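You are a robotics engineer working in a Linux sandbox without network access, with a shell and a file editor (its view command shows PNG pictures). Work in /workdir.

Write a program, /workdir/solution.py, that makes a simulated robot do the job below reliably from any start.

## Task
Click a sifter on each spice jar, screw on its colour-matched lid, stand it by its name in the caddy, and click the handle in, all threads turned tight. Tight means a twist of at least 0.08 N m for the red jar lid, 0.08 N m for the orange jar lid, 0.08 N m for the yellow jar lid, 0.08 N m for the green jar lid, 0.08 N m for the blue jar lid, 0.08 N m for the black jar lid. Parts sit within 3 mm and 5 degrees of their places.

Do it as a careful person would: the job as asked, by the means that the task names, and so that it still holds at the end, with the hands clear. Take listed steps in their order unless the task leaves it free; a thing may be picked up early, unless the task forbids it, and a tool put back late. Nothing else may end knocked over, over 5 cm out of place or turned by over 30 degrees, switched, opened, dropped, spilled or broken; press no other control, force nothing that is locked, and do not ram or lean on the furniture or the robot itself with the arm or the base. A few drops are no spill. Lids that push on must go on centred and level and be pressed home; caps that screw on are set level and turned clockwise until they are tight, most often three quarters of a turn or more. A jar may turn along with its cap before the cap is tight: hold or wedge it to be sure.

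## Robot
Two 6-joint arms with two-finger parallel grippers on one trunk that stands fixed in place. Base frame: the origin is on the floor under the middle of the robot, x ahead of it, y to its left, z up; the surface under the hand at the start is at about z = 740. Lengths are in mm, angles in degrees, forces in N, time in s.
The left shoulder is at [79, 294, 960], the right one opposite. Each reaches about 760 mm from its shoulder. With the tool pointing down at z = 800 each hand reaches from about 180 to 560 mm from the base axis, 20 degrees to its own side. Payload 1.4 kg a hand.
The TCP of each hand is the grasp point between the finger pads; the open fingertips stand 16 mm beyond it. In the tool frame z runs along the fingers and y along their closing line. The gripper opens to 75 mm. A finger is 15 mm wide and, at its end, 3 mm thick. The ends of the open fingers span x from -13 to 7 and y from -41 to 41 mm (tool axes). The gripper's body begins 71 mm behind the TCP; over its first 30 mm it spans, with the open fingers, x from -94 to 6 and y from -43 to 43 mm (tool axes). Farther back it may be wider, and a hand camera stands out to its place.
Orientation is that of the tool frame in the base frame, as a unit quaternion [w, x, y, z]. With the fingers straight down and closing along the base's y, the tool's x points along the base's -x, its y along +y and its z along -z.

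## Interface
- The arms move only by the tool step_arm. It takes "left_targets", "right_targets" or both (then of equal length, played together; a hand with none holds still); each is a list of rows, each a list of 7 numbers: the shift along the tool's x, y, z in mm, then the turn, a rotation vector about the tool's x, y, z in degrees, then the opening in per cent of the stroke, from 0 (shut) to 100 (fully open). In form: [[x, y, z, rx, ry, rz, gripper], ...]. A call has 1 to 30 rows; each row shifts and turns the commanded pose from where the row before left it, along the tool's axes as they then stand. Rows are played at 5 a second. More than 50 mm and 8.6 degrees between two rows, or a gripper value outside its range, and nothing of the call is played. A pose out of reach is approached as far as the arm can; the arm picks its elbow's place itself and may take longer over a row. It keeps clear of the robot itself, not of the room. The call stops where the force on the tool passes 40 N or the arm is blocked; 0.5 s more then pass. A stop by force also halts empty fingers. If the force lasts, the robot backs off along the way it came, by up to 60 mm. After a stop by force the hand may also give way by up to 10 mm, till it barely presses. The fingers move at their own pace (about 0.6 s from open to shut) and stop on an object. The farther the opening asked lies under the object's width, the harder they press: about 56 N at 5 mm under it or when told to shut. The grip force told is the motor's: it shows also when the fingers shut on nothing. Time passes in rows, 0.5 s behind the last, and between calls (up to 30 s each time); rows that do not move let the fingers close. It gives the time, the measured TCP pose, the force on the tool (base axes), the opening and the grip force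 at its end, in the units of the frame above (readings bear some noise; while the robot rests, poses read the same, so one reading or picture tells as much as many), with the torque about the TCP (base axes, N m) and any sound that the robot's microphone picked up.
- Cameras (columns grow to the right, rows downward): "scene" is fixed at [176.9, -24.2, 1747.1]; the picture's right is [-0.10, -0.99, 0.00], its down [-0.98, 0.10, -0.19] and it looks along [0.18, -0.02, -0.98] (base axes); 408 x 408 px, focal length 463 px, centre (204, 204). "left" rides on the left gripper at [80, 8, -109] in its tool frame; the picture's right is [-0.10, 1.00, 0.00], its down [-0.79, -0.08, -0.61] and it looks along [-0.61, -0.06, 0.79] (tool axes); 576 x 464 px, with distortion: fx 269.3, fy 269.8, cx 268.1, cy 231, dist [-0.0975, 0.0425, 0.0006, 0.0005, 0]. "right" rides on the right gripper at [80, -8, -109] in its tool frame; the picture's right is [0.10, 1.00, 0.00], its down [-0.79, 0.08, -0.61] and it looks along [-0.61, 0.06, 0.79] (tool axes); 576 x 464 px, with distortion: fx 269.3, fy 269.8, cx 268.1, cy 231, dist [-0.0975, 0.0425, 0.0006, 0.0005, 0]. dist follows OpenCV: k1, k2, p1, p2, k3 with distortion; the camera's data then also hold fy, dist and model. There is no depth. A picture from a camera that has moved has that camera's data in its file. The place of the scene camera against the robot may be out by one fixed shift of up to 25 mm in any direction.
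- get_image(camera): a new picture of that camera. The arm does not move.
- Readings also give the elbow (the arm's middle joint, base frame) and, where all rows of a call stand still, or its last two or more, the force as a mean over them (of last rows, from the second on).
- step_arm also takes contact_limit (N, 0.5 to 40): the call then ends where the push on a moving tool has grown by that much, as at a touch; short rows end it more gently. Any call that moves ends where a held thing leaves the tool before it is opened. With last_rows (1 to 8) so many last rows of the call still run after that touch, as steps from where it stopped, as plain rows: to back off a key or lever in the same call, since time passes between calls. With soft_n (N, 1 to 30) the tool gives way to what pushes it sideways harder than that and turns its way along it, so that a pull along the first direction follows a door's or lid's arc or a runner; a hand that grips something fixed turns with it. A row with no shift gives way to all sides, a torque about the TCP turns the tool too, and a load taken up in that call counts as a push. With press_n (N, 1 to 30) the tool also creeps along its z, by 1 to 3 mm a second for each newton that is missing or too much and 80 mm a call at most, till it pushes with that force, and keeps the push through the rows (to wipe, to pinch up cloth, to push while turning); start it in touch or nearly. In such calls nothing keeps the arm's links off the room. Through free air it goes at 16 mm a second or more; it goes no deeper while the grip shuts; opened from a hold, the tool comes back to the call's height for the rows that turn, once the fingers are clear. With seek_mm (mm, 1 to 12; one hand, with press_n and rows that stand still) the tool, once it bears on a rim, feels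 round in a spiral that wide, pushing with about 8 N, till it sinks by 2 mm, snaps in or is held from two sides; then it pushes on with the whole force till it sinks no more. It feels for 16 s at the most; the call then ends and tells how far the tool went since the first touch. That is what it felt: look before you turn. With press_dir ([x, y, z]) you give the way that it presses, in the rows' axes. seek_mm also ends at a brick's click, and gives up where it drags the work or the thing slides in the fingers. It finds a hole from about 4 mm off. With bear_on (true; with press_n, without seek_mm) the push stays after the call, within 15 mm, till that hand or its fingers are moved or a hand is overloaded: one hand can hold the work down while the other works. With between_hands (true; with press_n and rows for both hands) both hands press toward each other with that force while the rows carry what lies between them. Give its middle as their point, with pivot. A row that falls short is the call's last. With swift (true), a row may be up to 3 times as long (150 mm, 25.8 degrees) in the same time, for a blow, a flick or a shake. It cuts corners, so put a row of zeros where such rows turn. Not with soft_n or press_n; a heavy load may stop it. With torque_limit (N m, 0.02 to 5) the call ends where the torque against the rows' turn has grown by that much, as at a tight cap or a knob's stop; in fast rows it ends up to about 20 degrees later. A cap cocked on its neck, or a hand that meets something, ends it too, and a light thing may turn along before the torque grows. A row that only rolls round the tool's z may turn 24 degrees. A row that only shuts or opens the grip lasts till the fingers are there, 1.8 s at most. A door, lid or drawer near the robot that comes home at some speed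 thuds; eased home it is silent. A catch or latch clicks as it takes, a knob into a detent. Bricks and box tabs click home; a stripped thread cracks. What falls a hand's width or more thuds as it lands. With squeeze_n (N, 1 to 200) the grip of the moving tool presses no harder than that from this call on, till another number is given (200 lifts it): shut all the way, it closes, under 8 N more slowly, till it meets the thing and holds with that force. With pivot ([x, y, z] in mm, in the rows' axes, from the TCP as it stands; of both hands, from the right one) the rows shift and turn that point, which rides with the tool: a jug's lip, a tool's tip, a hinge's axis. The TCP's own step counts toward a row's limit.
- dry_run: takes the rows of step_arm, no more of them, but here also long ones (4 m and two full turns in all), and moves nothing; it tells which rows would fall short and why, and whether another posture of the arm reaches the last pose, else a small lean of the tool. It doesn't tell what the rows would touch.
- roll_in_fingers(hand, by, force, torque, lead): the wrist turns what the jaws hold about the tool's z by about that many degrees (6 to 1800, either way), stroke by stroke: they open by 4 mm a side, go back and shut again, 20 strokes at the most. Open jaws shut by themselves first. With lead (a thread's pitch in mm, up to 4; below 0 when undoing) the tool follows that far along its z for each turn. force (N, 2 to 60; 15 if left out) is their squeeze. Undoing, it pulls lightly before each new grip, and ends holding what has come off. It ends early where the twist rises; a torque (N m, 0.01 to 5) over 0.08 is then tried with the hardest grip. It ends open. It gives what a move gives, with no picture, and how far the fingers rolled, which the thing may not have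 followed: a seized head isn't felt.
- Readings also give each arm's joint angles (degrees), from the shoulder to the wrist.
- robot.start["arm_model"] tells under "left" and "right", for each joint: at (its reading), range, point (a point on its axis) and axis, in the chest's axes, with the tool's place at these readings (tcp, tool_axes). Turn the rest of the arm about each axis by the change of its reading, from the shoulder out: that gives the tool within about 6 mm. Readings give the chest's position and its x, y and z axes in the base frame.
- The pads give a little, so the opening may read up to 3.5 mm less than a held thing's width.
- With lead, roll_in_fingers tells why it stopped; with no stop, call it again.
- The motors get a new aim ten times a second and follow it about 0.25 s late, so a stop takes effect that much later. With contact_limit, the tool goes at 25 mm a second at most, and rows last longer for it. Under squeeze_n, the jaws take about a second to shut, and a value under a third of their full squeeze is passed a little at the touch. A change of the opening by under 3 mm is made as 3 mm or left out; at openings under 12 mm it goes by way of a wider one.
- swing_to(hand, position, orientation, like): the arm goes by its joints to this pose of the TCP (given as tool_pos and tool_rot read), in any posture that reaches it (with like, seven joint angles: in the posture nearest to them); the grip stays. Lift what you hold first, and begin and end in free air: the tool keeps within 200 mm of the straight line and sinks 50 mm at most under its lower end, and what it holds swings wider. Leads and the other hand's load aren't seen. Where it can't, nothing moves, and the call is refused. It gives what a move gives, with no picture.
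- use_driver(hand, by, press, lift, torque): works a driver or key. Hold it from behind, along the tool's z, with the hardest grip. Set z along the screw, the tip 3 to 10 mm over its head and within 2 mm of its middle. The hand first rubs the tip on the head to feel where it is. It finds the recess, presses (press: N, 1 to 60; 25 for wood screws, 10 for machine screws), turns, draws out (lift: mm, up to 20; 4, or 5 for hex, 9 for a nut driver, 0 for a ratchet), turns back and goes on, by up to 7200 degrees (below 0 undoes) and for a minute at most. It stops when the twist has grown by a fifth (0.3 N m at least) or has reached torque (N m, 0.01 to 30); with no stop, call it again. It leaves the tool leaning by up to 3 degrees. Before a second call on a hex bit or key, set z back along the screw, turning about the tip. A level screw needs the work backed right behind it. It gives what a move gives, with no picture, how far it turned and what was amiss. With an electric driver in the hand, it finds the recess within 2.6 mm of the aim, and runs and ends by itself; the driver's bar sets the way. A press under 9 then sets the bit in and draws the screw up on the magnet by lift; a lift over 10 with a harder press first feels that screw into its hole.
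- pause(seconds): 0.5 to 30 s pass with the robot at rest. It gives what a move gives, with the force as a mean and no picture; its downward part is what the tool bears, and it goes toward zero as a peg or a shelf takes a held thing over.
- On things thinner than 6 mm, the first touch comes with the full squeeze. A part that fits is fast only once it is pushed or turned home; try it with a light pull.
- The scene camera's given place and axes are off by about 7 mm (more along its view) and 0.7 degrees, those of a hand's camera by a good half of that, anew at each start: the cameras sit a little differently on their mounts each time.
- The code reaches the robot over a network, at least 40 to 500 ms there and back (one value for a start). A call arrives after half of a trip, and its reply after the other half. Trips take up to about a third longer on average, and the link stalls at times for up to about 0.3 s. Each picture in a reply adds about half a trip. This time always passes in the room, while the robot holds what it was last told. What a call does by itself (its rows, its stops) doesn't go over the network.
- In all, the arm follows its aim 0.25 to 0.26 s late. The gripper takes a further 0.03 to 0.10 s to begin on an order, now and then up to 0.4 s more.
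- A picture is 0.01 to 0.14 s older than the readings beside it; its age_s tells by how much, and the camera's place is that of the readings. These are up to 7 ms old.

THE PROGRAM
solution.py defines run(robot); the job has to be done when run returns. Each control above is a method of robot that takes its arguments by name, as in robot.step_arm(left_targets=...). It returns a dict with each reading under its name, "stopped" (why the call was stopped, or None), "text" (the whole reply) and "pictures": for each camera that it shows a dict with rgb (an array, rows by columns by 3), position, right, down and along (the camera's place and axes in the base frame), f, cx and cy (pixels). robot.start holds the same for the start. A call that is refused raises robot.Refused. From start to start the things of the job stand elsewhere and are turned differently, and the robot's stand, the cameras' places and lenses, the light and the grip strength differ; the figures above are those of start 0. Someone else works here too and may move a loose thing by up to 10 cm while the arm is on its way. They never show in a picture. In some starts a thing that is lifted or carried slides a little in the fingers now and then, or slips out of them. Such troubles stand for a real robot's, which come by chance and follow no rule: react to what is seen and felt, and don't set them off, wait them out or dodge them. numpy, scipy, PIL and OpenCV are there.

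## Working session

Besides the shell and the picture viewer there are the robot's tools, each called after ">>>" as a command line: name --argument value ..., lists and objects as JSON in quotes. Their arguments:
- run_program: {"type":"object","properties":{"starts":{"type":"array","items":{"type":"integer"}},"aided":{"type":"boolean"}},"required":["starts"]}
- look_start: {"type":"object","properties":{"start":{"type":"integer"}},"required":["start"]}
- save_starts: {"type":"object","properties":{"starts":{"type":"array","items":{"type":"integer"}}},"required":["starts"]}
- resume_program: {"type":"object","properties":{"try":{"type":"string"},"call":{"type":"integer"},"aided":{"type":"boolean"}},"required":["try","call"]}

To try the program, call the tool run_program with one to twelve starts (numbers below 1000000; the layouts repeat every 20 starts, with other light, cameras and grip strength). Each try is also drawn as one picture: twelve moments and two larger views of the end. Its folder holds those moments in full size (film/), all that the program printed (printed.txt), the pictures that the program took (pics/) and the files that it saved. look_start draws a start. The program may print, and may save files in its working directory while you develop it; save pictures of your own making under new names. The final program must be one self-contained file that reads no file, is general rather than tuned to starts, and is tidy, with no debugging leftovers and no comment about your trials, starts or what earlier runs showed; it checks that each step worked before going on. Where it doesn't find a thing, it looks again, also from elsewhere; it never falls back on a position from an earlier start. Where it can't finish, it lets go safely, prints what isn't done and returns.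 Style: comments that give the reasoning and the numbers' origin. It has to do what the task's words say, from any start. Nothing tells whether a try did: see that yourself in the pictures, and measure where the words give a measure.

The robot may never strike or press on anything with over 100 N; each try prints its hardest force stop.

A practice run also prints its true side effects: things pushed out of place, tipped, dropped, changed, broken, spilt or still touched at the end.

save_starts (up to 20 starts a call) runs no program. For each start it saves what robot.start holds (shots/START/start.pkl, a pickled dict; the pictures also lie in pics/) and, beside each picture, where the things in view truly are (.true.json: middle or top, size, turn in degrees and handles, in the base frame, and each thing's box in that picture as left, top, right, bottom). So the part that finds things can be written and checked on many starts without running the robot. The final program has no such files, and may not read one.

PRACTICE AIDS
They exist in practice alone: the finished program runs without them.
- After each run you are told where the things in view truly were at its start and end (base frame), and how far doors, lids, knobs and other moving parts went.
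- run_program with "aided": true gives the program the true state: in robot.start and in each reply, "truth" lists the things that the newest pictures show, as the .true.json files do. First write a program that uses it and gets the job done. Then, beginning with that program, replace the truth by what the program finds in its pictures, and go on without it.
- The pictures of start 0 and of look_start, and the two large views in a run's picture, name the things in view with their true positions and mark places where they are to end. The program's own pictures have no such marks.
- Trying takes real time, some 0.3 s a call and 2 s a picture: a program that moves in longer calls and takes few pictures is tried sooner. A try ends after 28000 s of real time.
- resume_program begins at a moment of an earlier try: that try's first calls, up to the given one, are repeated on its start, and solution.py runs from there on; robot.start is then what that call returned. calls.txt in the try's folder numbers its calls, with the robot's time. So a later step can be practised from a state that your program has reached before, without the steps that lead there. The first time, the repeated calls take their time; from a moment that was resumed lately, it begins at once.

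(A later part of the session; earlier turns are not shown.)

```bash
cd /workdir && cat src/d_measure.py src/e_find.py
```

```text
# --------------------------------------------------------------------------
# The things' shapes, as measured in close pictures (mm, from the underside)
# --------------------------------------------------------------------------

SIFTER_R, SIFTER_H = 19.0, 9.0
LID_R, LID_H = 23.0, 22.0
JAR_R, JAR_H = 22.5, 80.0
CADDY_SIZE = np.array([204.0, 160.0, 30.0])
WELL_R, WELL_FLOOR, HANDLE_FLOOR = 23.3, 10.0, 10.0
WELLS = {"green": (-66, 36), "blue": (0, 36), "black": (66, 36),
         "red": (-66, -36), "orange": (0, -36), "yellow": (66, -36)}
LABEL_Y, LABEL_SIZE = 69.0, np.array([52.0, 15.0])
LEG_X = 33.0
STAND_SIZE = np.array([96.0, 50.0, 20.0])

# A finger's two edges as its hand's camera sees them: tool x, y beyond the pad, z.
FINGER_SLANT = np.array([[5.4, 0, 16.1], [-5.3, 0, 15.4], [-17.5, 0.3, 3.7], [-30.5, 1.0, -11.4],
                         [-46.5, 2.4, -27.0]])
FINGER_BACK = np.array([[5.2, 3.3, 14.1], [5.3, 5.3, 2.8], [5.1, 7.8, -10.8], [4.9, 17.1, -32.5],
                        [5.9, 24.3, -52.5]])

DARKER, EITHER, BRIGHTER = -1, 0, 1     # the inside of an outline against its outside


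def arc(radius, z, count, middle=0.0, half=np.pi, centre=(0, 0), inside=EITHER):
    """Part of a level circle: points, the way out of the outline, and its contrast."""
    angles = middle + half * ((np.arange(count) + 0.5) * 2 / count - 1)
    out = np.c_[np.cos(angles), np.sin(angles), np.zeros(count)]
    return out * radius + [*centre, z], out, np.cross(UP, out), inside


def segment(start, end, out, count, inside=EITHER):
    start, end = np.asarray(start, float), np.asarray(end, float)
    share = (np.arange(count)[:, None] + 0.5) / count
    way = (end - start) / np.linalg.norm(end - start)
    return start + share * (end - start), np.tile(out, (count, 1)), np.tile(way, (count, 1)), inside


def flanks(eye, start, end, radius, count):
    """The two sides of a rod, as seen from eye."""
    start, end = np.asarray(start, float), np.asarray(end, float)
    axis = (end - start) / np.linalg.norm(end - start)
    sight = eye - start - axis * ((eye - start) @ axis)
    distance = np.linalg.norm(sight)
    if distance < 1.5 * radius:
        return []
    sight, near = sight / distance, radius / distance
    outs = [near * sight + side * np.sqrt(1 - near ** 2) * np.cross(axis, sight) for side in (-1, 1)]
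    sides = [segment(start + radius * out, end + radius * out, out, count) for out in outs]
    return [(*(np.vstack([a, b]) for a, b in zip(sides[0][:3], sides[1][:3])), EITHER)]


def rectangle(size, z, centre=(0, 0), count=5):
    corners = np.array([[1, 1], [-1, 1], [-1, -1], [1, -1], [1, 1]]) * size[:2] / 2 + centre
    sides = [segment([*(0.9 * a + 0.1 * b), z], [*(0.1 * a + 0.9 * b), z], out, count)
             for a, b, out in zip(corners, corners[1:], ([0, 1, 0], [-1, 0, 0], [0, -1, 0], [1, 0, 0]))]
    return (*(np.vstack([side[i] for side in sides]) for i in range(3)), EITHER)


def outlines(thing, eye):
    """The edges that a thing shows toward eye (given in its own frame)."""
    toward, distance = np.arctan2(eye[1], eye[0]), np.hypot(eye[0], eye[1])
    near = np.arccos(min(1.0, LID_R / max(distance, 1.0)))      # half the side that faces the eye

    def sifter(z):
        return [arc(18.8, z, 32), arc(1.7, z, 8)]

    def lid(z):
        found = [arc(22.6, z - 0.2, 28, toward + np.pi, np.pi - near)]
        if near > 0.6:
            found += [arc(22.6, z - LID_H, 14, toward, 0.8 * near)]
        return found + flanks(eye, [0, 0, z - LID_H + 2], [0, 0, z - 2], 22.8, 4)

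    if thing.kind == "fingers":
        found = []
        for side, (edge, out) in itertools.product((-1, 1), ((FINGER_SLANT, -1), (FINGER_BACK, 1))):
            edge = (edge + [0, thing.holder.width / 2, 0]) * [1, side, 1]
            pieces = [segment(a, b, [0, side * out, 0], 5) for a, b in zip(edge, edge[1:])]
            found.append((*(np.vstack([piece[i] for piece in pieces]) for i in range(3)), DARKER))
        return found
    if thing.kind == "sifter":
        return sifter(SIFTER_H)
    if thing.kind == "lid":
        return lid(LID_H)
    if thing.kind == "jar":
        found = flanks(eye, [0, 0, 8], [0, 0, 54], 22.4, 8)
        if near > 1.0:
            # The spice ends sharply against the glass, but garlic is too pale: its label serves.
            for z in (28.5, 52.5) if thing.colour == "blue" else (5.2, 56.0):
                found += [arc(22.4, z, 14, toward, 0.7 * near)]
        if thing.top == "lid":
            return found + lid(CAPPED_H)
        if thing.top == "sifter":
            return found + sifter(SIFTED_H)
        return found + [arc(14.35, JAR_H, 28, inside=DARKER),
                        arc(16.25, JAR_H, 16, toward + np.pi, np.pi - near)]
    if thing.kind == "caddy":
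        z = CADDY_SIZE[2]
        found = [rectangle(CADDY_SIZE, z, count=10)]
        for x, y in WELLS.values():
            found += [arc(WELL_R, z, 20, centre=(x, y), inside=DARKER),
                      rectangle(LABEL_SIZE, z, (x, np.sign(y) * LABEL_Y), 3)]
        return found + [arc(4.5, z, 8, centre=(x, 0), inside=DARKER) for x in (-LEG_X, LEG_X)]
    if thing.kind == "stand":
        return [rectangle(STAND_SIZE, STAND_SIZE[2], count=8)]
    found = flanks(eye, [-19, 0, GRIP_Z], [19, 0, GRIP_Z], GRIP_R, 8)
    for x in (-LEG_X, LEG_X):
        found += flanks(eye, [x, 0, 4], [x, 0, GRIP_Z - 14], LEG_R, 20)
    return found


SIFTED_H, CAPPED_H = 81.3, 84.0
GRIP_Z, GRIP_R, LEG_R, STAND_FLOOR = 133.0, 7.5, 3.8, 4.0


def height_of(thing):
    if thing.kind == "jar":
        return {None: JAR_H, "sifter": SIFTED_H, "lid": CAPPED_H}[thing.top]
    return {"sifter": SIFTER_H, "lid": LID_H, "caddy": CADDY_SIZE[2], "stand": STAND_SIZE[2],
            "handle": GRIP_Z + GRIP_R}[thing.kind]


def behind_drum(eye, points, radius, height):
    """Which points an upright cylinder on the origin hides from eye."""
    sight = eye - points
    a = (sight[:, :2] ** 2).sum(1) + 1e-9
    b = (sight[:, :2] * points[:, :2]).sum(1)
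    root = b * b - a * ((points[:, :2] ** 2).sum(1) - radius ** 2)
    span = np.sqrt(np.maximum(root, 0))
    enter, leave = np.maximum((-b - span) / a, 0), (-b + span) / a
    return (root > 0) & (leave > enter) & (enter < 1) & (points[:, 2] + enter * sight[:, 2] < height)


def behind_box(eye, points, size):
    with np.errstate(divide="ignore", invalid="ignore"):
        low = (size * [-0.5, -0.5, 0] - points) / (eye - points)
        high = (size * [0.5, 0.5, 1] - points) / (eye - points)
    return np.maximum(np.minimum(low, high).max(1), 0) < np.minimum(np.maximum(low, high).min(1), 1)


def hides(thing, eye, points):
    back = inverse(thing.pose())
    eye, points = carry(back, eye), carry(back, points)
    if thing.kind in ("caddy", "stand"):
        return behind_box(eye, points, CADDY_SIZE if thing.kind == "caddy" else STAND_SIZE)
    if thing.kind == "handle":
        return np.zeros(len(points), bool)
    return behind_drum(eye, points, SIFTER_R + 1 if thing.kind == "sifter" else LID_R + 1, height_of(thing))


def hide_hand(view, arm):
    pose = arm.pose()
    tip = np.vstack([FINGER_SLANT[:4], FINGER_BACK[:3], [[5.4, 3, 16.1]]])
    root = np.vstack([FINGER_SLANT[3:], FINGER_BACK[2:], [[-75, 6, -50], [6, 6, -62], [6, 28, -62]]])
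    for side, part in itertools.product((-1, 1), (tip, root)):
        view.hide(carry(pose, (part + [0, arm.width / 2, 0]) * [1, side, 1]), 3)
    view.hide(carry(pose, list(itertools.product((-94, 8), (-66, 66), (-60, -130)))), 3)


# --------------------------------------------------------------------------
# Measuring: fit the outlines to a picture's edges and update the belief
# --------------------------------------------------------------------------

class Trace:
    """The visible outline points of one thing in one view."""

    def __init__(self, view, thing, others):
        self.thing = thing
        pose = thing.pose()
        parts = outlines(thing, carry(inverse(pose), view.eye))
        local, out, way = (np.vstack([part[i] for part in parts]) for i in range(3))
        part = np.concatenate([np.full(len(p[0]), i) for i, p in enumerate(parts)])
        inside = np.concatenate([np.full(len(p[0]), p[3]) for p in parts])
        points = carry(pose, local)
        pixels = view.project(points)
        tangent = view.project(carry(pose, local + 0.1 * way)) - pixels
        normal = tangent[:, ::-1] * [1, -1] / (np.linalg.norm(tangent, axis=1, keepdims=True) + 1e-9)
        normal *= np.sign(((view.project(carry(pose, local + 0.1 * out)) - pixels) * normal).sum(1))[:, None]
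        keep = view.shows(pixels) & ((points - view.eye) @ view.pose[:3, 2] > 30)
        for other in others:
            if other is not thing and keep.any():
                keep &= ~hides(other, view.eye, points)
        self.share = keep.mean()
        self.local, self.normal, self.part, self.inside = local[keep], normal[keep], part[keep], inside[keep]

    def __len__(self):
        return len(self.local)

    def thinned(self, step):
        self.local, self.normal, self.part, self.inside = (
            values[::step] for values in (self.local, self.normal, self.part, self.inside))
        return self

    def points(self):
        return carry(self.thing.pose(), self.local)

    def contrast(self, view, pixels, step, image=None):
        """Colour step across the outline, were it at these pixels (any leading axes)."""
        change = view.sample(pixels - step * self.normal, image) - view.sample(pixels + step * self.normal, image)
        return np.linalg.norm(change, axis=-1) * (change.sum(-1) * self.inside >= 0)

    def edges(self, view, reach):
        """Offsets along the normals to the best edge within reach pixels, and which are sound."""
        pixels = view.project(self.points())
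        offsets = np.arange(-reach - 0.5, reach + 0.6, 0.5)
        profile = self.contrast(view, pixels + offsets[:, None, None] * self.normal, 0.5)
        peaks = (profile[1:-1] >= profile[2:]) & (profile[1:-1] > profile[:-2])
        merit = peaks * profile[1:-1] * np.exp(-0.5 * (offsets[1:-1, None] / reach) ** 2)
        best, each = merit.argmax(0) + 1, np.arange(len(self))
        low, top, high = (profile[best + i, each] for i in (-1, 0, 1))
        offset = offsets[best] + 0.25 * (low - high) / np.minimum(low - 2 * top + high, -1e-6)
        # Grain and wood figure stay under some 8 grey levels a pixel.
        return offset, (merit.max(0) > 0) & (top > 9)


class Survey:
    """Fits things to one view. camera_of gives the camera's pose from the belief's values;
    things are all that may stand in the way."""

    def __init__(self, belief, view, camera_of, camera_index, things):
        self.belief, self.view, self.things = belief, view, things
        self.camera_of, self.camera_index = camera_of, camera_index
        self.support = {}       # thing: share of its visible outline that lies on an edge
        self.visible = {}       # thing: share of its outline that is in sight
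        self.blurred = {}

    def traces(self, things):
        self.view.pose = self.camera_of(self.belief.mean)
        traces = [Trace(self.view, thing, self.things) for thing in things]
        return [trace for trace in traces if len(trace) >= 12]

    def pixel_slopes(self, trace, camera_slopes):
        """How the trace's pixels move with each of the belief's values: points x 2 x values."""
        points, thing = trace.points(), trace.thing
        pixels = self.view.project(points)
        push = np.stack([self.view.project(points + 0.01 * axis) - pixels for axis in np.eye(3)], -1) / 0.01

        def by_twist(centre):
            return np.concatenate([push, np.radians(np.cross((points - centre)[:, None], push))], -1)

        return (by_twist(thing.at) @ self.belief.slopes(thing.pose, thing.depends_on)
                - by_twist(self.view.eye) @ camera_slopes)

    def merits(self, trace, shifts, blur):
        """How well the outline lies on edges after each of these shifts (pixels) of its points."""
        if blur not in self.blurred:
            self.blurred[blur] = cv2.GaussianBlur(self.view.smooth, (0, 0), 0.5 * blur)
        pixels = self.view.project(trace.points()) + shifts
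        contrast = trace.contrast(self.view, pixels, 0.7 * blur, self.blurred[blur]) * self.view.shows(pixels)
        return np.sqrt(np.minimum(contrast, 70)).sum(1)

    def search(self, things):
        """Try the three ways in which the belief leaves these outlines most freedom, on a grid
        over three deviations, and go to where they fit the picture best."""
        traces = [trace.thinned(3 if len(things) > 2 else 1) for trace in self.traces(things)]
        if not traces:
            return
        camera_slopes = self.belief.slopes(self.camera_of, self.camera_index)
        slopes = [self.pixel_slopes(trace, camera_slopes) for trace in traces]
        flat = np.vstack([s.reshape(-1, s.shape[-1]) for s in slopes])
        gain = self.belief.cov @ flat.T
        power, ways = np.linalg.eigh(flat @ gain)
        power, ways = np.maximum(power[::-1][:3], 1e-9), ways[:, ::-1][:, :3]
        spread = np.sqrt(2 * power / len(flat))         # pixels, root mean square
        pitch = max(1.0, (spread.prod() / 25) ** (1 / 3), spread[0] / 10)
        axes = [np.arange(-np.ceil(3 * s / pitch), np.ceil(3 * s / pitch) + 1) * pitch / s
                if s > 0.4 * pitch else [0.0] for s in spread]
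        grid = np.array([g for g in itertools.product(*axes) if np.linalg.norm(g) < 3.6])
        changes = gain @ ways / np.sqrt(power)
        merit = sum(self.merits(trace, np.einsum("pav,gv->gpa", slope @ changes, grid), pitch)
                    for trace, slope in zip(traces, slopes))
        self.belief.mean = self.belief.mean + changes @ grid[np.argmax(merit * (1 - 0.005 * (grid ** 2).sum(1)))]

    def align(self, things, prior, most):
        """Slide each outline by itself to its best fit, by so many pixels at most, and move the
        belief to where most of them agree."""
        cov, rows, shifts = self.belief.cov, [], []
        camera_slopes = self.belief.slopes(self.camera_of, self.camera_index)
        for trace in self.traces(things):
            slope = self.pixel_slopes(trace, camera_slopes).mean(0)
            reach = int(min(most, 3 * np.sqrt(np.trace(slope @ cov @ slope.T)) + 1))
            grid = np.array(list(itertools.product(range(-reach, reach + 1), repeat=2)), float)
            merit = self.merits(trace, grid[:, None], 1.5) * (1 - 0.05 * (grid ** 2).sum(1) / reach ** 2)
            rows.append(slope)
            shifts.append(grid[merit.argmax()] + slope @ (self.belief.mean - prior))
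        if rows:
            rows, shifts = np.vstack(rows), np.concatenate(shifts)
            noise = np.full(len(shifts), 2.0)
            for _ in range(5):
                change = cov @ rows.T @ np.linalg.solve(rows @ cov @ rows.T + np.diag(noise), shifts)
                noise = 0.5 + np.repeat(((shifts - rows @ change) ** 2).reshape(-1, 2).sum(1), 2)
            self.belief.mean = prior + change

    def refine(self, things, prior, reach):
        """One Gauss-Newton step; returns the information that the edges give."""
        count = len(prior)
        information, pull = np.zeros((count, count)), np.zeros(count)
        traces = self.traces(things)
        camera_slopes = self.belief.slopes(self.camera_of, self.camera_index)
        for trace in traces:
            offset, sound = trace.edges(self.view, reach)
            self.support[trace.thing] = np.mean(sound & (np.abs(offset) < 0.9))
            self.visible[trace.thing] = trace.share
            if sound.mean() < 0.4 or (reach <= 2 and self.support[trace.thing] < 0.4):
                continue
            slopes = np.einsum("pav,pa->pv", self.pixel_slopes(trace, camera_slopes), trace.normal)
            # Edges are good to 0.3 px each; glare swells or shrinks a whole outline by
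            # about as much, and shading shifts it by half of that.
            noise = np.diag(0.3 ** 2 * (1 + (offset / (0.3 * reach)) ** 2) ** 2 + 1e6 * ~sound)
            noise += (trace.part[:, None] == trace.part) * (0.3 ** 2 + 0.15 ** 2 * trace.normal @ trace.normal.T)
            weighted = np.linalg.solve(noise, slopes).T
            information += weighted @ slopes
            pull += weighted @ (offset * sound + slopes @ (self.belief.mean - prior))
        cov = self.belief.cov
        self.belief.mean = prior + np.linalg.solve(np.eye(count) + cov @ information, cov @ pull)
        return information

    def run(self, subjects=None):
        belief = self.belief
        prior, prior_cov = belief.mean.copy(), belief.cov
        things = [trace.thing for trace in self.traces(subjects or self.things)]
        for in_hand in (False, True):
            self.search([thing for thing in things if isinstance(thing.holder, Arm) == in_hand])
        for most in (12, 5):
            self.align(things, prior, most)
        for reach in (4, 3, 2, 2):
            information = self.refine(things, prior, reach)
        cov = np.linalg.solve(np.eye(len(prior)) + prior_cov @ information, prior_cov)
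        belief.cov = (cov + cov.T) / 2
        self.view.pose = self.camera_of(belief.mean)
        return self

    def sees(self, thing):
        return self.support.get(thing, 0) >= 0.5

    def misses(self, thing):
        return self.visible.get(thing, 0) > 0.5 and self.support[thing] < 0.4


# --------------------------------------------------------------------------
# Finding: colour patterns, looked for all over the table
# --------------------------------------------------------------------------

CELL = 3.0
GRID = np.stack(np.meshgrid(np.arange(120, 900, CELL), np.arange(-660, 540, CELL), indexing="ij"), -1)

# A tint is log red/green, log blue/green and log brightness, each less that of the table,
# which takes out the light's and the camera's cast.
TINTS = {
    "table": (0, 0, 0), "white": (-0.14, 0.18, 0.6), "glass": (-0.15, 0.17, 0.2),
    "wood": (0.17, -0.13, -0.36), "well": (0.12, -0.04, -0.75),
    "red lid": (0.93, 0.14, -0.4), "orange lid": (0.51, -0.72, -0.18), "yellow lid": (0.04, -0.85, 0.06),
    "green lid": (-0.75, -0.36, -0.37), "blue lid": (-0.65, 0.79, -0.3), "black lid": (-0.17, 0.23, -0.72),
    "red spice": (0.5, 0.09, -0.58), "orange spice": (0.45, -0.02, -0.38), "yellow spice": (0.11, -0.44, -0.26),
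    "green spice": (-0.17, -0.1, -0.47), "blue spice": (-0.08, 0.04, 0.16), "black spice": (-0.08, 0.14, -0.56),
    "red label": (0.35, 0.08, -0.1), "orange label": (0.24, -0.1, 0.1), "yellow label": (0.04, -0.5, 0.07),
    "green label": (-0.22, -0.05, 0.0), "blue label": (-0.14, 0.43, 0.0), "black label": (-0.06, 0.12, -0.2)}


def ring(radius, count, centre=(0, 0)):
    return arc(radius, 0, count, centre=centre)[0][:, :2]


def pattern(thing):
    """What a thing looks like from above: tint, height, points and weight. A weight below zero
    marks where that tint must end. A perfect match scores 1."""
    def disc(tint, z, radius):
        return [(tint, z, np.vstack([ring(radius - 4, 12), ring(radius / 4, 4)]), 1),
                (tint, z, ring(radius + 5, 16), -1)]

    if thing.kind == "sifter" or thing.top == "sifter":
        return disc("white", height_of(thing), SIFTER_R)
    if thing.kind == "lid" or thing.top == "lid":
        return disc(thing.colour + " lid", height_of(thing), LID_R)
    if thing.kind == "jar":
        return [("glass", JAR_H, ring(16, 16), 0.5), ("glass", JAR_H, ring(7, 8), -0.2),
                (thing.colour + " spice", JAR_H, ring(7, 8), 0.5),
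                (thing.colour + " spice", JAR_H, ring(16, 16), -0.2), ("table", JAR_H, ring(16, 16), -0.5)]
    if thing.kind == "caddy":
        z = CADDY_SIZE[2]
        between = [(x, y) for x in (-96, -33, 33, 96) for y in (-56, -16, 16, 56)]
        return [("wood", z, np.array(between + [(-66, 0), (0, 0), (66, 0)]), 0.3),
                ("well", z, np.vstack([ring(13, 3, well) for well in WELLS.values()]), 0.3)] + [
                (colour + " label", z, np.array([(x + dx, np.sign(y) * LABEL_Y) for dx in (-18, 0, 18)]), 0.4 / 6)
                for colour, (x, y) in WELLS.items()]
    z = STAND_SIZE[2]
    return [("wood", z, np.array([(x, y) for x in (-42, -20, 0, 20, 42) for y in (-19, 19)]), 0.7),
            ("wood", z, rectangle(STAND_SIZE + 16, z, count=4)[0][:, :2], -0.7),
            ("wood", STAND_FLOOR + GRIP_Z, np.array([(-14, 0), (0, 0), (14, 0)]), 0.3)]


class Chart:
    """A view laid out on level planes over the table."""

    def __init__(self, view):
        self.view, self.planes, self.likenesses = view, {}, {}
        colours, shown = self.plane(0.0)
        middle = shown & (np.abs(GRID - [450, -80]) < [220, 320]).all(-1)
        self.table = np.median(colours[middle], 0) if middle.sum() > 500 else None

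    def plane(self, z):
        if z not in self.planes:
            points = np.dstack([GRID, np.full(GRID.shape[:2], TABLE + z)])
            pixels = self.view.project(points)
            image = cv2.GaussianBlur(self.view.smooth, (0, 0), 0.01 + 1.2 * self.view.dist.any())
            ahead = (points - self.view.eye) @ self.view.pose[:3, 2] > 40
            self.planes[z] = self.view.sample(pixels, image), self.view.shows(pixels) & ahead
        return self.planes[z]

    def tints(self, colours):
        logs = np.log((colours + 12) / (self.table + 12))      # 12 grey levels calm the dark's grain
        return np.stack([logs[..., 0] - logs[..., 1], logs[..., 2] - logs[..., 1], logs.mean(-1)], -1)

    def likeness(self, tint, z):
        """0 to 1 for each cell. Hues hold to 0.06; strong colours also vary in strength."""
        if (tint, z) not in self.likenesses:
            colours, shown = self.plane(z)
            red, blue, bright = TINTS[tint]
            expected = (self.table + 12) * np.exp(np.array([red, 0, blue]) + bright - (red + blue) / 3) - 12
            distances = []
            for wanted in self.tints(np.array([expected, np.minimum(expected, 252)])):      # it may burn out
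                off, strength = self.tints(colours) - wanted, np.hypot(*wanted[:2])
                along = off[..., :2] @ wanted[:2] / (strength + 1e-9)
                across = (off[..., :2] ** 2).sum(-1) - along ** 2
                distances.append(across / (0.06 + 0.1 * strength) ** 2 + (along / (0.05 + 0.3 * strength)) ** 2
                                 + (off[..., 2] / 0.35) ** 2)
            self.likenesses[tint, z] = (np.exp(-np.minimum(*distances) / 2) * shown).astype(np.float32)
        return self.likenesses[tint, z]

    def scores(self, thing):
        """For each cell, how well the thing would fit there, and at which turn."""
        best, turn = np.full(GRID.shape[:2], -1.0, np.float32), np.zeros(GRID.shape[:2])
        rim, (rows, columns) = 45, best.shape
        parts = [(np.pad(self.likeness(tint, z), rim), points, weight) for tint, z, points, weight in pattern(thing)]
        for yaw in range(0, {"caddy": 360, "stand": 180}.get(thing.kind, 1), 4):
            score = np.zeros_like(best)
            for image, points, weight in parts:
                cells = np.rint(points @ rot([0, 0, yaw])[:2, :2].T / CELL).astype(int) + rim
                score += weight / len(cells) * sum(image[i:i + rows, j:j + columns] for i, j in cells)
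            turn[score > best] = yaw
            best = np.maximum(best, score)
        # A picture of it on the instruction card has no table round it.
        around = ndimage.uniform_filter(self.likeness("table", 0.0), 41 if thing.kind != "caddy" else 101)
        return best * np.clip(around / 0.15, 0, 1), turn
```

```bash
cd /workdir && cat src/f_room.py src/g_plan.py
```

```text
# --------------------------------------------------------------------------
# The room: what stands where, and what the hand would touch
# --------------------------------------------------------------------------

def footprint(thing):
    """Half length, half width and corner radius of the space that a thing takes on the table."""
    return {"sifter": (0, 0, SIFTER_R), "lid": (0, 0, LID_R), "jar": (0, 0, LID_R),
            "caddy": (*CADDY_SIZE[:2] / 2, 0), "stand": (*STAND_SIZE[:2] / 2, 0),
            "handle": (LEG_X - 3, 0, GRIP_R)}[thing.kind]


def gap_to(thing, points):
    """Level distance from points to a thing's footprint."""
    pose, (length, width, radius) = thing.pose(), footprint(thing)
    local = (np.asarray(points)[..., :2] - pose[:2, 3]) @ rot([0, 0, bearing(pose[:3, 0])])[:2, :2]
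    return np.linalg.norm(np.maximum(np.abs(local) - [length, width], 0), axis=-1) - radius


def hand_points(width):
    """Points on the hand's hull in the tool frame: fingers, rails, motor, camera and wrist."""
    points = []
    for z, front, thick in ((16, -5, 3), (10, -11, 4.2), (4, -17.5, 5.3), (-3, -24, 6.5), (-11, -30.5, 8),
                            (-20, -40, 12), (-30, -50, 16.5), (-41, -68, 21), (-53, -90, 24.5)):
        points += itertools.product(np.linspace(front, 5.5, 2 - int(front / 14)),
                                    (-width / 2 - thick, width / 2 + thick), [z])
    points += itertools.product(np.linspace(-94, 8, 5), np.linspace(-62, 62, 6), (-60, -90))
    points += itertools.product((74, 102), (-22, 0, 22), (-104, -132))
    points += itertools.product((25, 50), (-12, 12), [-108])
    for z in (-125, -165, -200):
        points += list(arc(36, z, 8, centre=(-44, 0))[0])
    return np.array(points, float)


class Obstacles:
    """Things as upright blocks with rounded corners, with the table and the robot's own plate."""

    def __init__(self, things, plate_shift):
        blocks = [(*t.at[:2], bearing(t.pose()[:3, 0]), *footprint(t), t.at[2] + height_of(t)) for t in things]
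        blocks.append((plate_shift, 0, 0, 164, 434, 0, 860))
        self.x, self.y, yaw, self.length, self.width, self.radius, self.top = np.array(blocks).T[:, :, None]
        self.cos, self.sin = np.cos(np.radians(yaw)), np.sin(np.radians(yaw))

    def distances(self, points):
        x, y = points[:, 0] - self.x, points[:, 1] - self.y
        aside = np.hypot(np.maximum(np.abs(self.cos * x + self.sin * y) - self.length, 0),
                         np.maximum(np.abs(self.cos * y - self.sin * x) - self.width, 0)) - self.radius
        above = points[:, 2] - self.top
        return np.where((aside > 0) & (above > 0), np.hypot(aside, above), np.maximum(aside, above)).min(0)

    def clearance(self, pose, hull):
        """mm to spare, beyond what the hand may stray: 2 mm at the TCP and 3 degrees about it."""
        points, lever = carry(pose, hull), np.linalg.norm(hull, axis=1)
        off_table = (points[:, 2] - TABLE - 4)[lever > 35]        # the fingertips may skim the table
        return min((self.distances(points) - 2 - 0.05 * lever).min(), off_table.min())


class Room:
    def __init__(self, robot):
        self.robot = robot
        belief = self.belief = Belief()
        self.arms = [Arm(robot, hand, belief) for hand in SIDE]
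        self.scene_pose = given_pose(robot.start["pictures"]["scene"])
        self.scene_error = belief.add([12, 12, 20, 0.6, 0.6, 0.6])
        self.caddy, self.stand, self.handle = (Thing(belief, kind) for kind in ("caddy", "stand", "handle"))
        self.jars = [Thing(belief, "jar", colour) for colour in WELLS]
        self.lids = [Thing(belief, "lid", colour) for colour in WELLS]
        self.sifters = [Thing(belief, "sifter") for _ in WELLS]
        self.handle.put(frame(UP * STAND_FLOOR), [0.5, 0.5, 0.5, 1.5, 0.5, 0.7], self.stand)
        self.lids_by_colour = {lid.colour: lid for lid in self.lids}
        self.tight = set()      # jars whose lids are tight
        self.failed, self.attempt = [], None        # grips (thing, arm, pitch) that went wrong; the last one
        self.missed = set()     # things not seen where they were believed to be
        self.bare = np.zeros(GRID.shape[:2], bool)      # table that is known to be table

    @property
    def things(self):
        return [self.caddy, self.stand, self.handle, *self.jars, *self.lids, *self.sifters]

    @property
    def known(self):
        return [t for t in self.things if t.rough is not None and getattr(t.holder, "rough", 0) is not None]

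    def obstacles(self, *but):
        return Obstacles([t for t in self.known if t not in but and not isinstance(t.holder, Arm)],
                         max(self.belief.mean[arm.foot[0]] for arm in self.arms))

    def scene_camera(self, values):
        return nudged(self.scene_pose, values[self.scene_error])

    def look(self, arm):
        picture = self.robot.get_image(camera=arm.hand)["pictures"][arm.hand]
        arm.note_picture(picture)
        view = View(picture, arm.camera())
        if arm.finger_sightings < 2 and not arm.held:
            self.sight_fingers(arm, view)
        hide_hand(view, arm)
        return self.study(Survey(self.belief, view, arm.camera, np.r_[arm.index, arm.mount], self.known))

    def sight_fingers(self, arm, view):
        """The fingers show how the camera sits on the hand, if what is behind them is bright."""
        before = self.belief.mean.copy(), self.belief.cov.copy()
        survey = Survey(self.belief, view, arm.camera, np.r_[arm.index, arm.mount], [arm.fingers]).run()
        if survey.support.get(arm.fingers, 0) >= 0.85:
            arm.finger_sightings += 1
        else:
            self.belief.mean, self.belief.cov = before
        view.pose = arm.camera()

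    def look_from_above(self):
        picture = self.robot.get_image(camera="scene")["pictures"]["scene"]
        view = View(picture, self.scene_camera(self.belief.mean))
        return self.study(Survey(self.belief, view, self.scene_camera, self.scene_error, self.known))

    def map_table(self, view):
        """Where a thing may be set down: among the parts, or on wood 45 mm from all else."""
        points = np.c_[GRID.reshape(-1, 2), np.full(GRID.size // 2, TABLE)]
        wood = ndimage.uniform_filter(Chart(view).likeness("table", 0.0), 3) > 0.35
        taken = np.any([hides(t, view.eye, points) for t in self.known], 0).reshape(wood.shape)
        among = np.zeros(wood.shape, np.uint8)
        cells = np.array([(t.at[:2] - GRID[0, 0])[::-1] / CELL for t in self.known], np.int32)
        cv2.fillConvexPoly(among, cv2.convexHull(cells), 1)
        inner = ndimage.distance_transform_edt(wood | ndimage.binary_dilation(taken | (among > 0), iterations=3))
        regions = ndimage.label((inner * CELL > 45) | (among > 0))[0]
        self.bare = regions == regions[among > 0][0]

    def study(self, survey):
        """Measure what is known; then look for what is unknown or no longer in its place."""
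        survey.run()
        self.missed = {t for t in self.known if t.holder is None and not survey.sees(t)
                       and (t in self.missed or survey.misses(t))}
        wanted = [t for t in self.things if t.rough is None or t in self.missed]
        if wanted:
            self.find(survey, wanted)
            survey.things = self.known
        return survey

    def find(self, survey, wanted):
        chart = Chart(survey.view)
        if chart.table is None:
            return
        scores = {thing: chart.scores(thing) for thing in wanted}
        for _ in range(len(wanted) + 8):
            placed = [t for t in self.known if t not in scores and t.holder is None]
            free = np.min([gap_to(t, GRID) for t in placed] + [np.full(GRID.shape[:2], 99)], 0)
            options = []
            for thing, (score, turn) in scores.items():
                # A thing is moved by 10 cm at most, and like things are laid out together.
                near = [thing] if thing.rough is not None else [t for t in placed if t.kind == thing.kind]
                stray = np.min([gap_to(t, GRID) for t in near], 0) if near else 0
                merit = (score - np.maximum(stray - 130, 0) / 1500) * (free > sum(footprint(thing)[1:]) - 8)
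                cell = np.unravel_index(merit.argmax(), merit.shape)
                if merit[cell] > 0.4:
                    # The caddy goes first, as parts of it look like the stand, and the black lid last.
                    rank = {"caddy": 1, "black lid": -1}.get(str(thing), 0)
                    options.append((rank + merit[cell], thing, cell, turn[cell]))
            if not options:
                return
            _, thing, cell, yaw = max(options, key=lambda option: option[0])
            if self.confirm(survey, thing, GRID[cell], yaw):
                del scores[thing]
            else:
                scores[thing][0][np.linalg.norm(GRID - GRID[cell], axis=-1) < 20] = 0

    def confirm(self, survey, thing, place, yaw):
        """Accept a match of colours if the thing's outline fits there too."""
        before, camera = thing.rough is not None and thing.pose(), survey.view.pose
        thing.stand(*place, yaw, spread=3.0)
        check = Survey(self.belief, survey.view, lambda values: camera, [], self.known).run([thing])
        # The caddy's colours can't be mistaken; wood on wood and glass have faint edges.
        if check.support.get(thing, 0) < {"caddy": 0.3, "stand": 0.5, "jar": 0.58}.get(thing.kind, 0.66):
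            thing.rough = None
            if before is not False:
                thing.put(before, Thing.ON_TABLE * 2)
            return False
        survey.support[thing], survey.visible[thing] = check.support[thing], check.visible[thing]
        self.missed.discard(thing)
        top = thing.at + UP * height_of(thing)

        def placed_by(values):
            error = survey.camera_of(values) @ inverse(camera)
            eye, way = carry(error, camera[:3, 3]), error[:3, :3] @ (top - camera[:3, 3])
            return frame(eye + way * (top[2] - eye[2]) / way[2], [0, 0, rotvec(error[:3, :3])[2]])

        self.belief.loosen(thing.index, Thing.ON_TABLE * 1.5)
        self.belief.tie(thing.index, self.belief.slopes(placed_by, survey.camera_index))
        return True


# --------------------------------------------------------------------------
# Planning: which arm holds a thing how, and by which way it goes
# --------------------------------------------------------------------------

BITE = np.array([-1.0, 0.0, 8.0])       # the point of the pads that a thing's axis runs through
PITCHES = (0, 10, 20, 30, 40, 50, -12)  # forward for reach, back to lift the camera over the plate
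SLACK = 3.5                             # degrees kept from any joint's limit when planning
SPARE = 15.0                            # the fingers open this much wider than what they take
TURN_OPENING = 62.0


def width_of(thing):
    return 2 * {"sifter": SIFTER_R, "lid": LID_R, "jar": LID_R, "handle": GRIP_R}[thing.kind]


def bite_height(thing, pitch):
    if thing.kind == "sifter":
        # As deep as the fingertips' lower corner allows, with 1.4 mm left over the table.
        return 1.4 + 8.1 * np.cos(np.radians(pitch)) + 5.4 * abs(np.sin(np.radians(pitch)))
    if thing.kind == "lid":
        return 13.0
    return CAPPED_H - 10 if thing.top == "lid" else 48.0     # an open jar by its body, above its weight


def grasp(thing, base, heading, pitch):
    """The tool's pose that holds a round thing whose underside is at base."""
    return pointing(base + UP * bite_height(thing, pitch), heading, pitch) @ frame(-BITE)


def hull_of(thing):
    """Points round the underside of a thing, in its own frame."""
    if thing.kind == "handle":
        return np.array([[x, 0, z] for x in (-LEG_X, LEG_X) for z in (0, 40)], float)
    return np.vstack([arc(width_of(thing) / 2, 0, 10)[0], np.zeros(3)])


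def comfort(arm, pose, hull, obstacles):
    """How good a pose is to work in, with 35 mm of straight lift from it; None if it won't do."""
    free = min(arm.slack_at(pose), arm.slack_at(raised(pose, 35)))
    clear = obstacles.clearance(pose, hull) if free >= SLACK else -1
    if clear < 0:
        return None
    return min(free, 14) / 14 + min(clear, 10) / 6 - abs(arm.chain.polar(pose)[3]) / 250


def headings(arm, base):
    return bearing(base - arm.chain.foot) + np.arange(-110, 111, 10)


class Planner(Room):
    def holds(self, thing, base, grips=None, ignore=()):
        """For each grip (arm, pitch) that can hold the thing at base: its merit and best heading.
        A round thing may be taken at one heading and set down at another, but only at one pitch."""
        obstacles = self.obstacles(thing, *ignore)
        hull, found = hand_points(width_of(thing) + SPARE), {}
        for arm, pitch in grips or itertools.product(self.arms, PITCHES):
            if apart(base, arm.chain.foot) > 540 + 4 * max(pitch, 0):
                continue
            options = [(comfort(arm, grasp(thing, base, heading, pitch), hull, obstacles), heading)
                       for heading in headings(arm, base)]
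            options = [(merit - abs(pitch) / 90 - self.mishaps(thing, arm, pitch), heading)
                       for merit, heading in options if merit is not None]
            if options:
                found[arm, pitch] = max(options)
        return found

    def mishaps(self, thing, arm, pitch):
        return 0.7 * self.failed.count((thing, arm, pitch))

    def turning_range(self, arm, jar, base):
        """The widest run of headings through which the upright hand can turn a lid on this jar."""
        lid, obstacles, hull = self.lids_by_colour[jar.colour], self.obstacles(jar), hand_points(TURN_OPENING)
        best, run = [], []
        for heading in headings(arm, base)[1:-1]:
            fits = comfort(arm, grasp(lid, base + UP * (CAPPED_H - LID_H), heading, 0), hull, obstacles)
            run = run + [heading] if fits is not None else []
            best = max(best, run, key=len)
        return (best[0], best[-1]) if len(best) > 12 else None

    def spots(self, thing, gap):
        """Free places for a thing, every 12 mm, and how far each is from the nearest other thing."""
        places = GRID[::4, ::4][self.bare[::4, ::4]]
        gaps = np.min([gap_to(t, places) for t in self.known if t is not thing and t.holder is None], 0)
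        gaps -= width_of(thing) / 2
        return np.c_[places, np.full(len(places), TABLE)][gaps > gap], gaps[gaps > gap]

    def best_spot(self, thing, gap, liking, judge):
        """The free place that judge rates best, out of the likeliest few dozen that lie apart."""
        places, gaps = self.spots(thing, gap)
        likings = np.minimum(gaps, 50) / 40 + liking(places)
        tried, found = [], []
        for i in np.argsort(-likings):
            if len(found) == 6 or len(tried) == 80:
                break
            if all(apart(places[i], other) > 25 for other in tried):
                tried.append(places[i])
                merit = judge(places[i])
                if merit is not None:
                    found.append((merit + likings[i], i))
        return places[max(found)[1]] if found else None

    def halfway(self, thing, here, there):
        """A place to which a thing can be taken with a grip of here, to go on with one of there."""
        def best(grips):
            ranked = sorted(grips, key=grips.get, reverse=True)
            return [grip for arm in self.arms for grip in [g for g in ranked if g[0] is arm][:2]]

        def judge(place):
            middle = self.holds(thing, place, set(best(here) + best(there)))
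            legs = shared(here, middle), shared(middle, there)
            return None if None in legs else legs[0][0] + legs[1][0]

        def liking(places):
            beyond = [np.min([np.maximum(distances(places, arm.chain.foot) - 400 - 4 * pitch, 0)
                              for arm, pitch in best(grips)], 0) for grips in (here, there)]
            return -sum(beyond) / 60 - np.maximum(290 - places[:, 0], 0) / 60 - distances(places, thing.at) / 800

        return self.best_spot(thing, 12, liking, judge) if here and there else None

    def bench(self, jar, here):
        """A place to which a jar can be taken and at which a lid can be turned on it, best by the
        arm that can also fetch that lid."""
        lid = self.lids_by_colour[jar.colour]
        fetchers = [arm for arm, _ in self.holds(lid, lid.at, [(arm, 0) for arm in self.arms])]
        others = [other for other in self.jars if other is not jar and other in self.known]

        def judge(place):
            ranges = {arm: self.turning_range(arm, jar, place) for arm in self.arms}
            merits = [(span[1] - span[0]) / 100 + (arm in fetchers) for arm, span in ranges.items() if span]
            leg = merits and shared(here, self.holds(jar, place, list(here)))
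            return leg[0] + max(merits) if leg else None

        def liking(places):
            beyond = {arm: np.maximum(distances(places, arm.chain.foot) - 410, 0) / 25 for arm in self.arms}
            crowding = sum(np.maximum(95 - distances(places, other.at), 0) for other in others) / 15
            return (np.max([(arm in fetchers) / 2 - beyond[arm] for arm in self.arms], 0) - crowding
                    - np.maximum(265 - places[:, 0], 0) / 25 - distances(places, jar.at) / 500)

        return self.best_spot(jar, 22, liking, judge) if here else None

    def handle_grasps(self, arm, target):
        """Ways for this arm to take the handle where it is and hold it at target, or half a turn
        from there: merit, the tool's pose in the handle's frame, and that turn. The bar is round,
        so the fingers may come from any side as long as they close across it."""
        hull, source, found = hand_points(width_of(self.handle) + 2 * SPARE), self.handle.pose(), []
        obstacles = self.obstacles(self.handle)
        for azimuth, tilt, sign in itertools.product(range(0, 360, 8), range(0, 61, 6), (1, -1)):
            fingers = level(azimuth, np.sin(np.radians(tilt))) - UP * np.cos(np.radians(tilt))
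            across = sign * np.cross([1, 0, 0], fingers) / np.hypot(*fingers[1:])
            grip = frame(UP * GRIP_Z, np.c_[np.cross(across, fingers), across, fingers]) @ frame(-BITE)
            taking = comfort(arm, source @ grip, hull, obstacles)
            for turn in (0, 180) if taking is not None else ():
                setting = comfort(arm, target @ frame(turn=[0, 0, turn]) @ grip, hull, obstacles)
                if setting is not None:
                    # The camera should have both legs' ends well in its picture.
                    ends = carry(inverse(grip @ arm.camera_mount), [[-LEG_X, 0, 0], [LEG_X, 0, 0]])
                    outside = np.maximum(np.abs(ends[:, :2] / ends[:, 2:]) - [0.8, 0.7], 0).max()
                    found.append((taking + setting - tilt / 60 - 4 * outside, grip, turn))
        return found

    def route(self, arm, goal):
        """Poses to goal: straight there if that is clear, else up, across as low as is clear, and down."""
        start, hull = arm.pose(), hand_points(max(arm.width, arm.opening * STROKE / 100))
        if arm.held:
            hull = np.vstack([hull, carry(arm.held.local(), hull_of(arm.held))])
        obstacles, ends = self.obstacles(), np.array([arm.chain.polar(start), arm.chain.polar(goal)])

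        def leg(first, last):
            way = twist(arm.chain.unpolar(first), arm.chain.unpolar(last))
            rows = max(np.linalg.norm(way[:3]) / (28 if arm.held else 36),
                       np.abs(last - first + [0, 0, 0, last[1] - first[1], 0, 0])[[1, 3, 4, 5]].max() / 6.5)
            return [arm.reachable(arm.chain.unpolar(first + (last - first) * share))
                    for share in eased(rows)] if rows > 0.05 else []

        for height in [0, *np.arange(ends[:, 2].min() + 20, 1070, 20)]:
            tops = ends.copy()
            tops[:, 2] = np.maximum(tops[:, 2], height)
            across = leg(*tops)
            if all(pose is not None and obstacles.clearance(pose, hull) > 7 for pose in across):
                poses = leg(ends[0], tops[0]) + across + leg(tops[1], ends[1])
                if all(pose is not None for pose in poses):
                    return poses
        raise Setback(f"no clear way for the {arm.hand} arm")


def distances(places, point):
    return np.linalg.norm(places[:, :2] - point[:2], axis=1)


def shared(here, there):
    """The best grip that serves at both places: merit, arm, pitch and the two headings."""
    options = [(here[grip][0] + there[grip][0], *grip, here[grip][1], there[grip][1])
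               for grip in here if grip in there]
    return max(options, key=lambda option: option[0], default=None)
```

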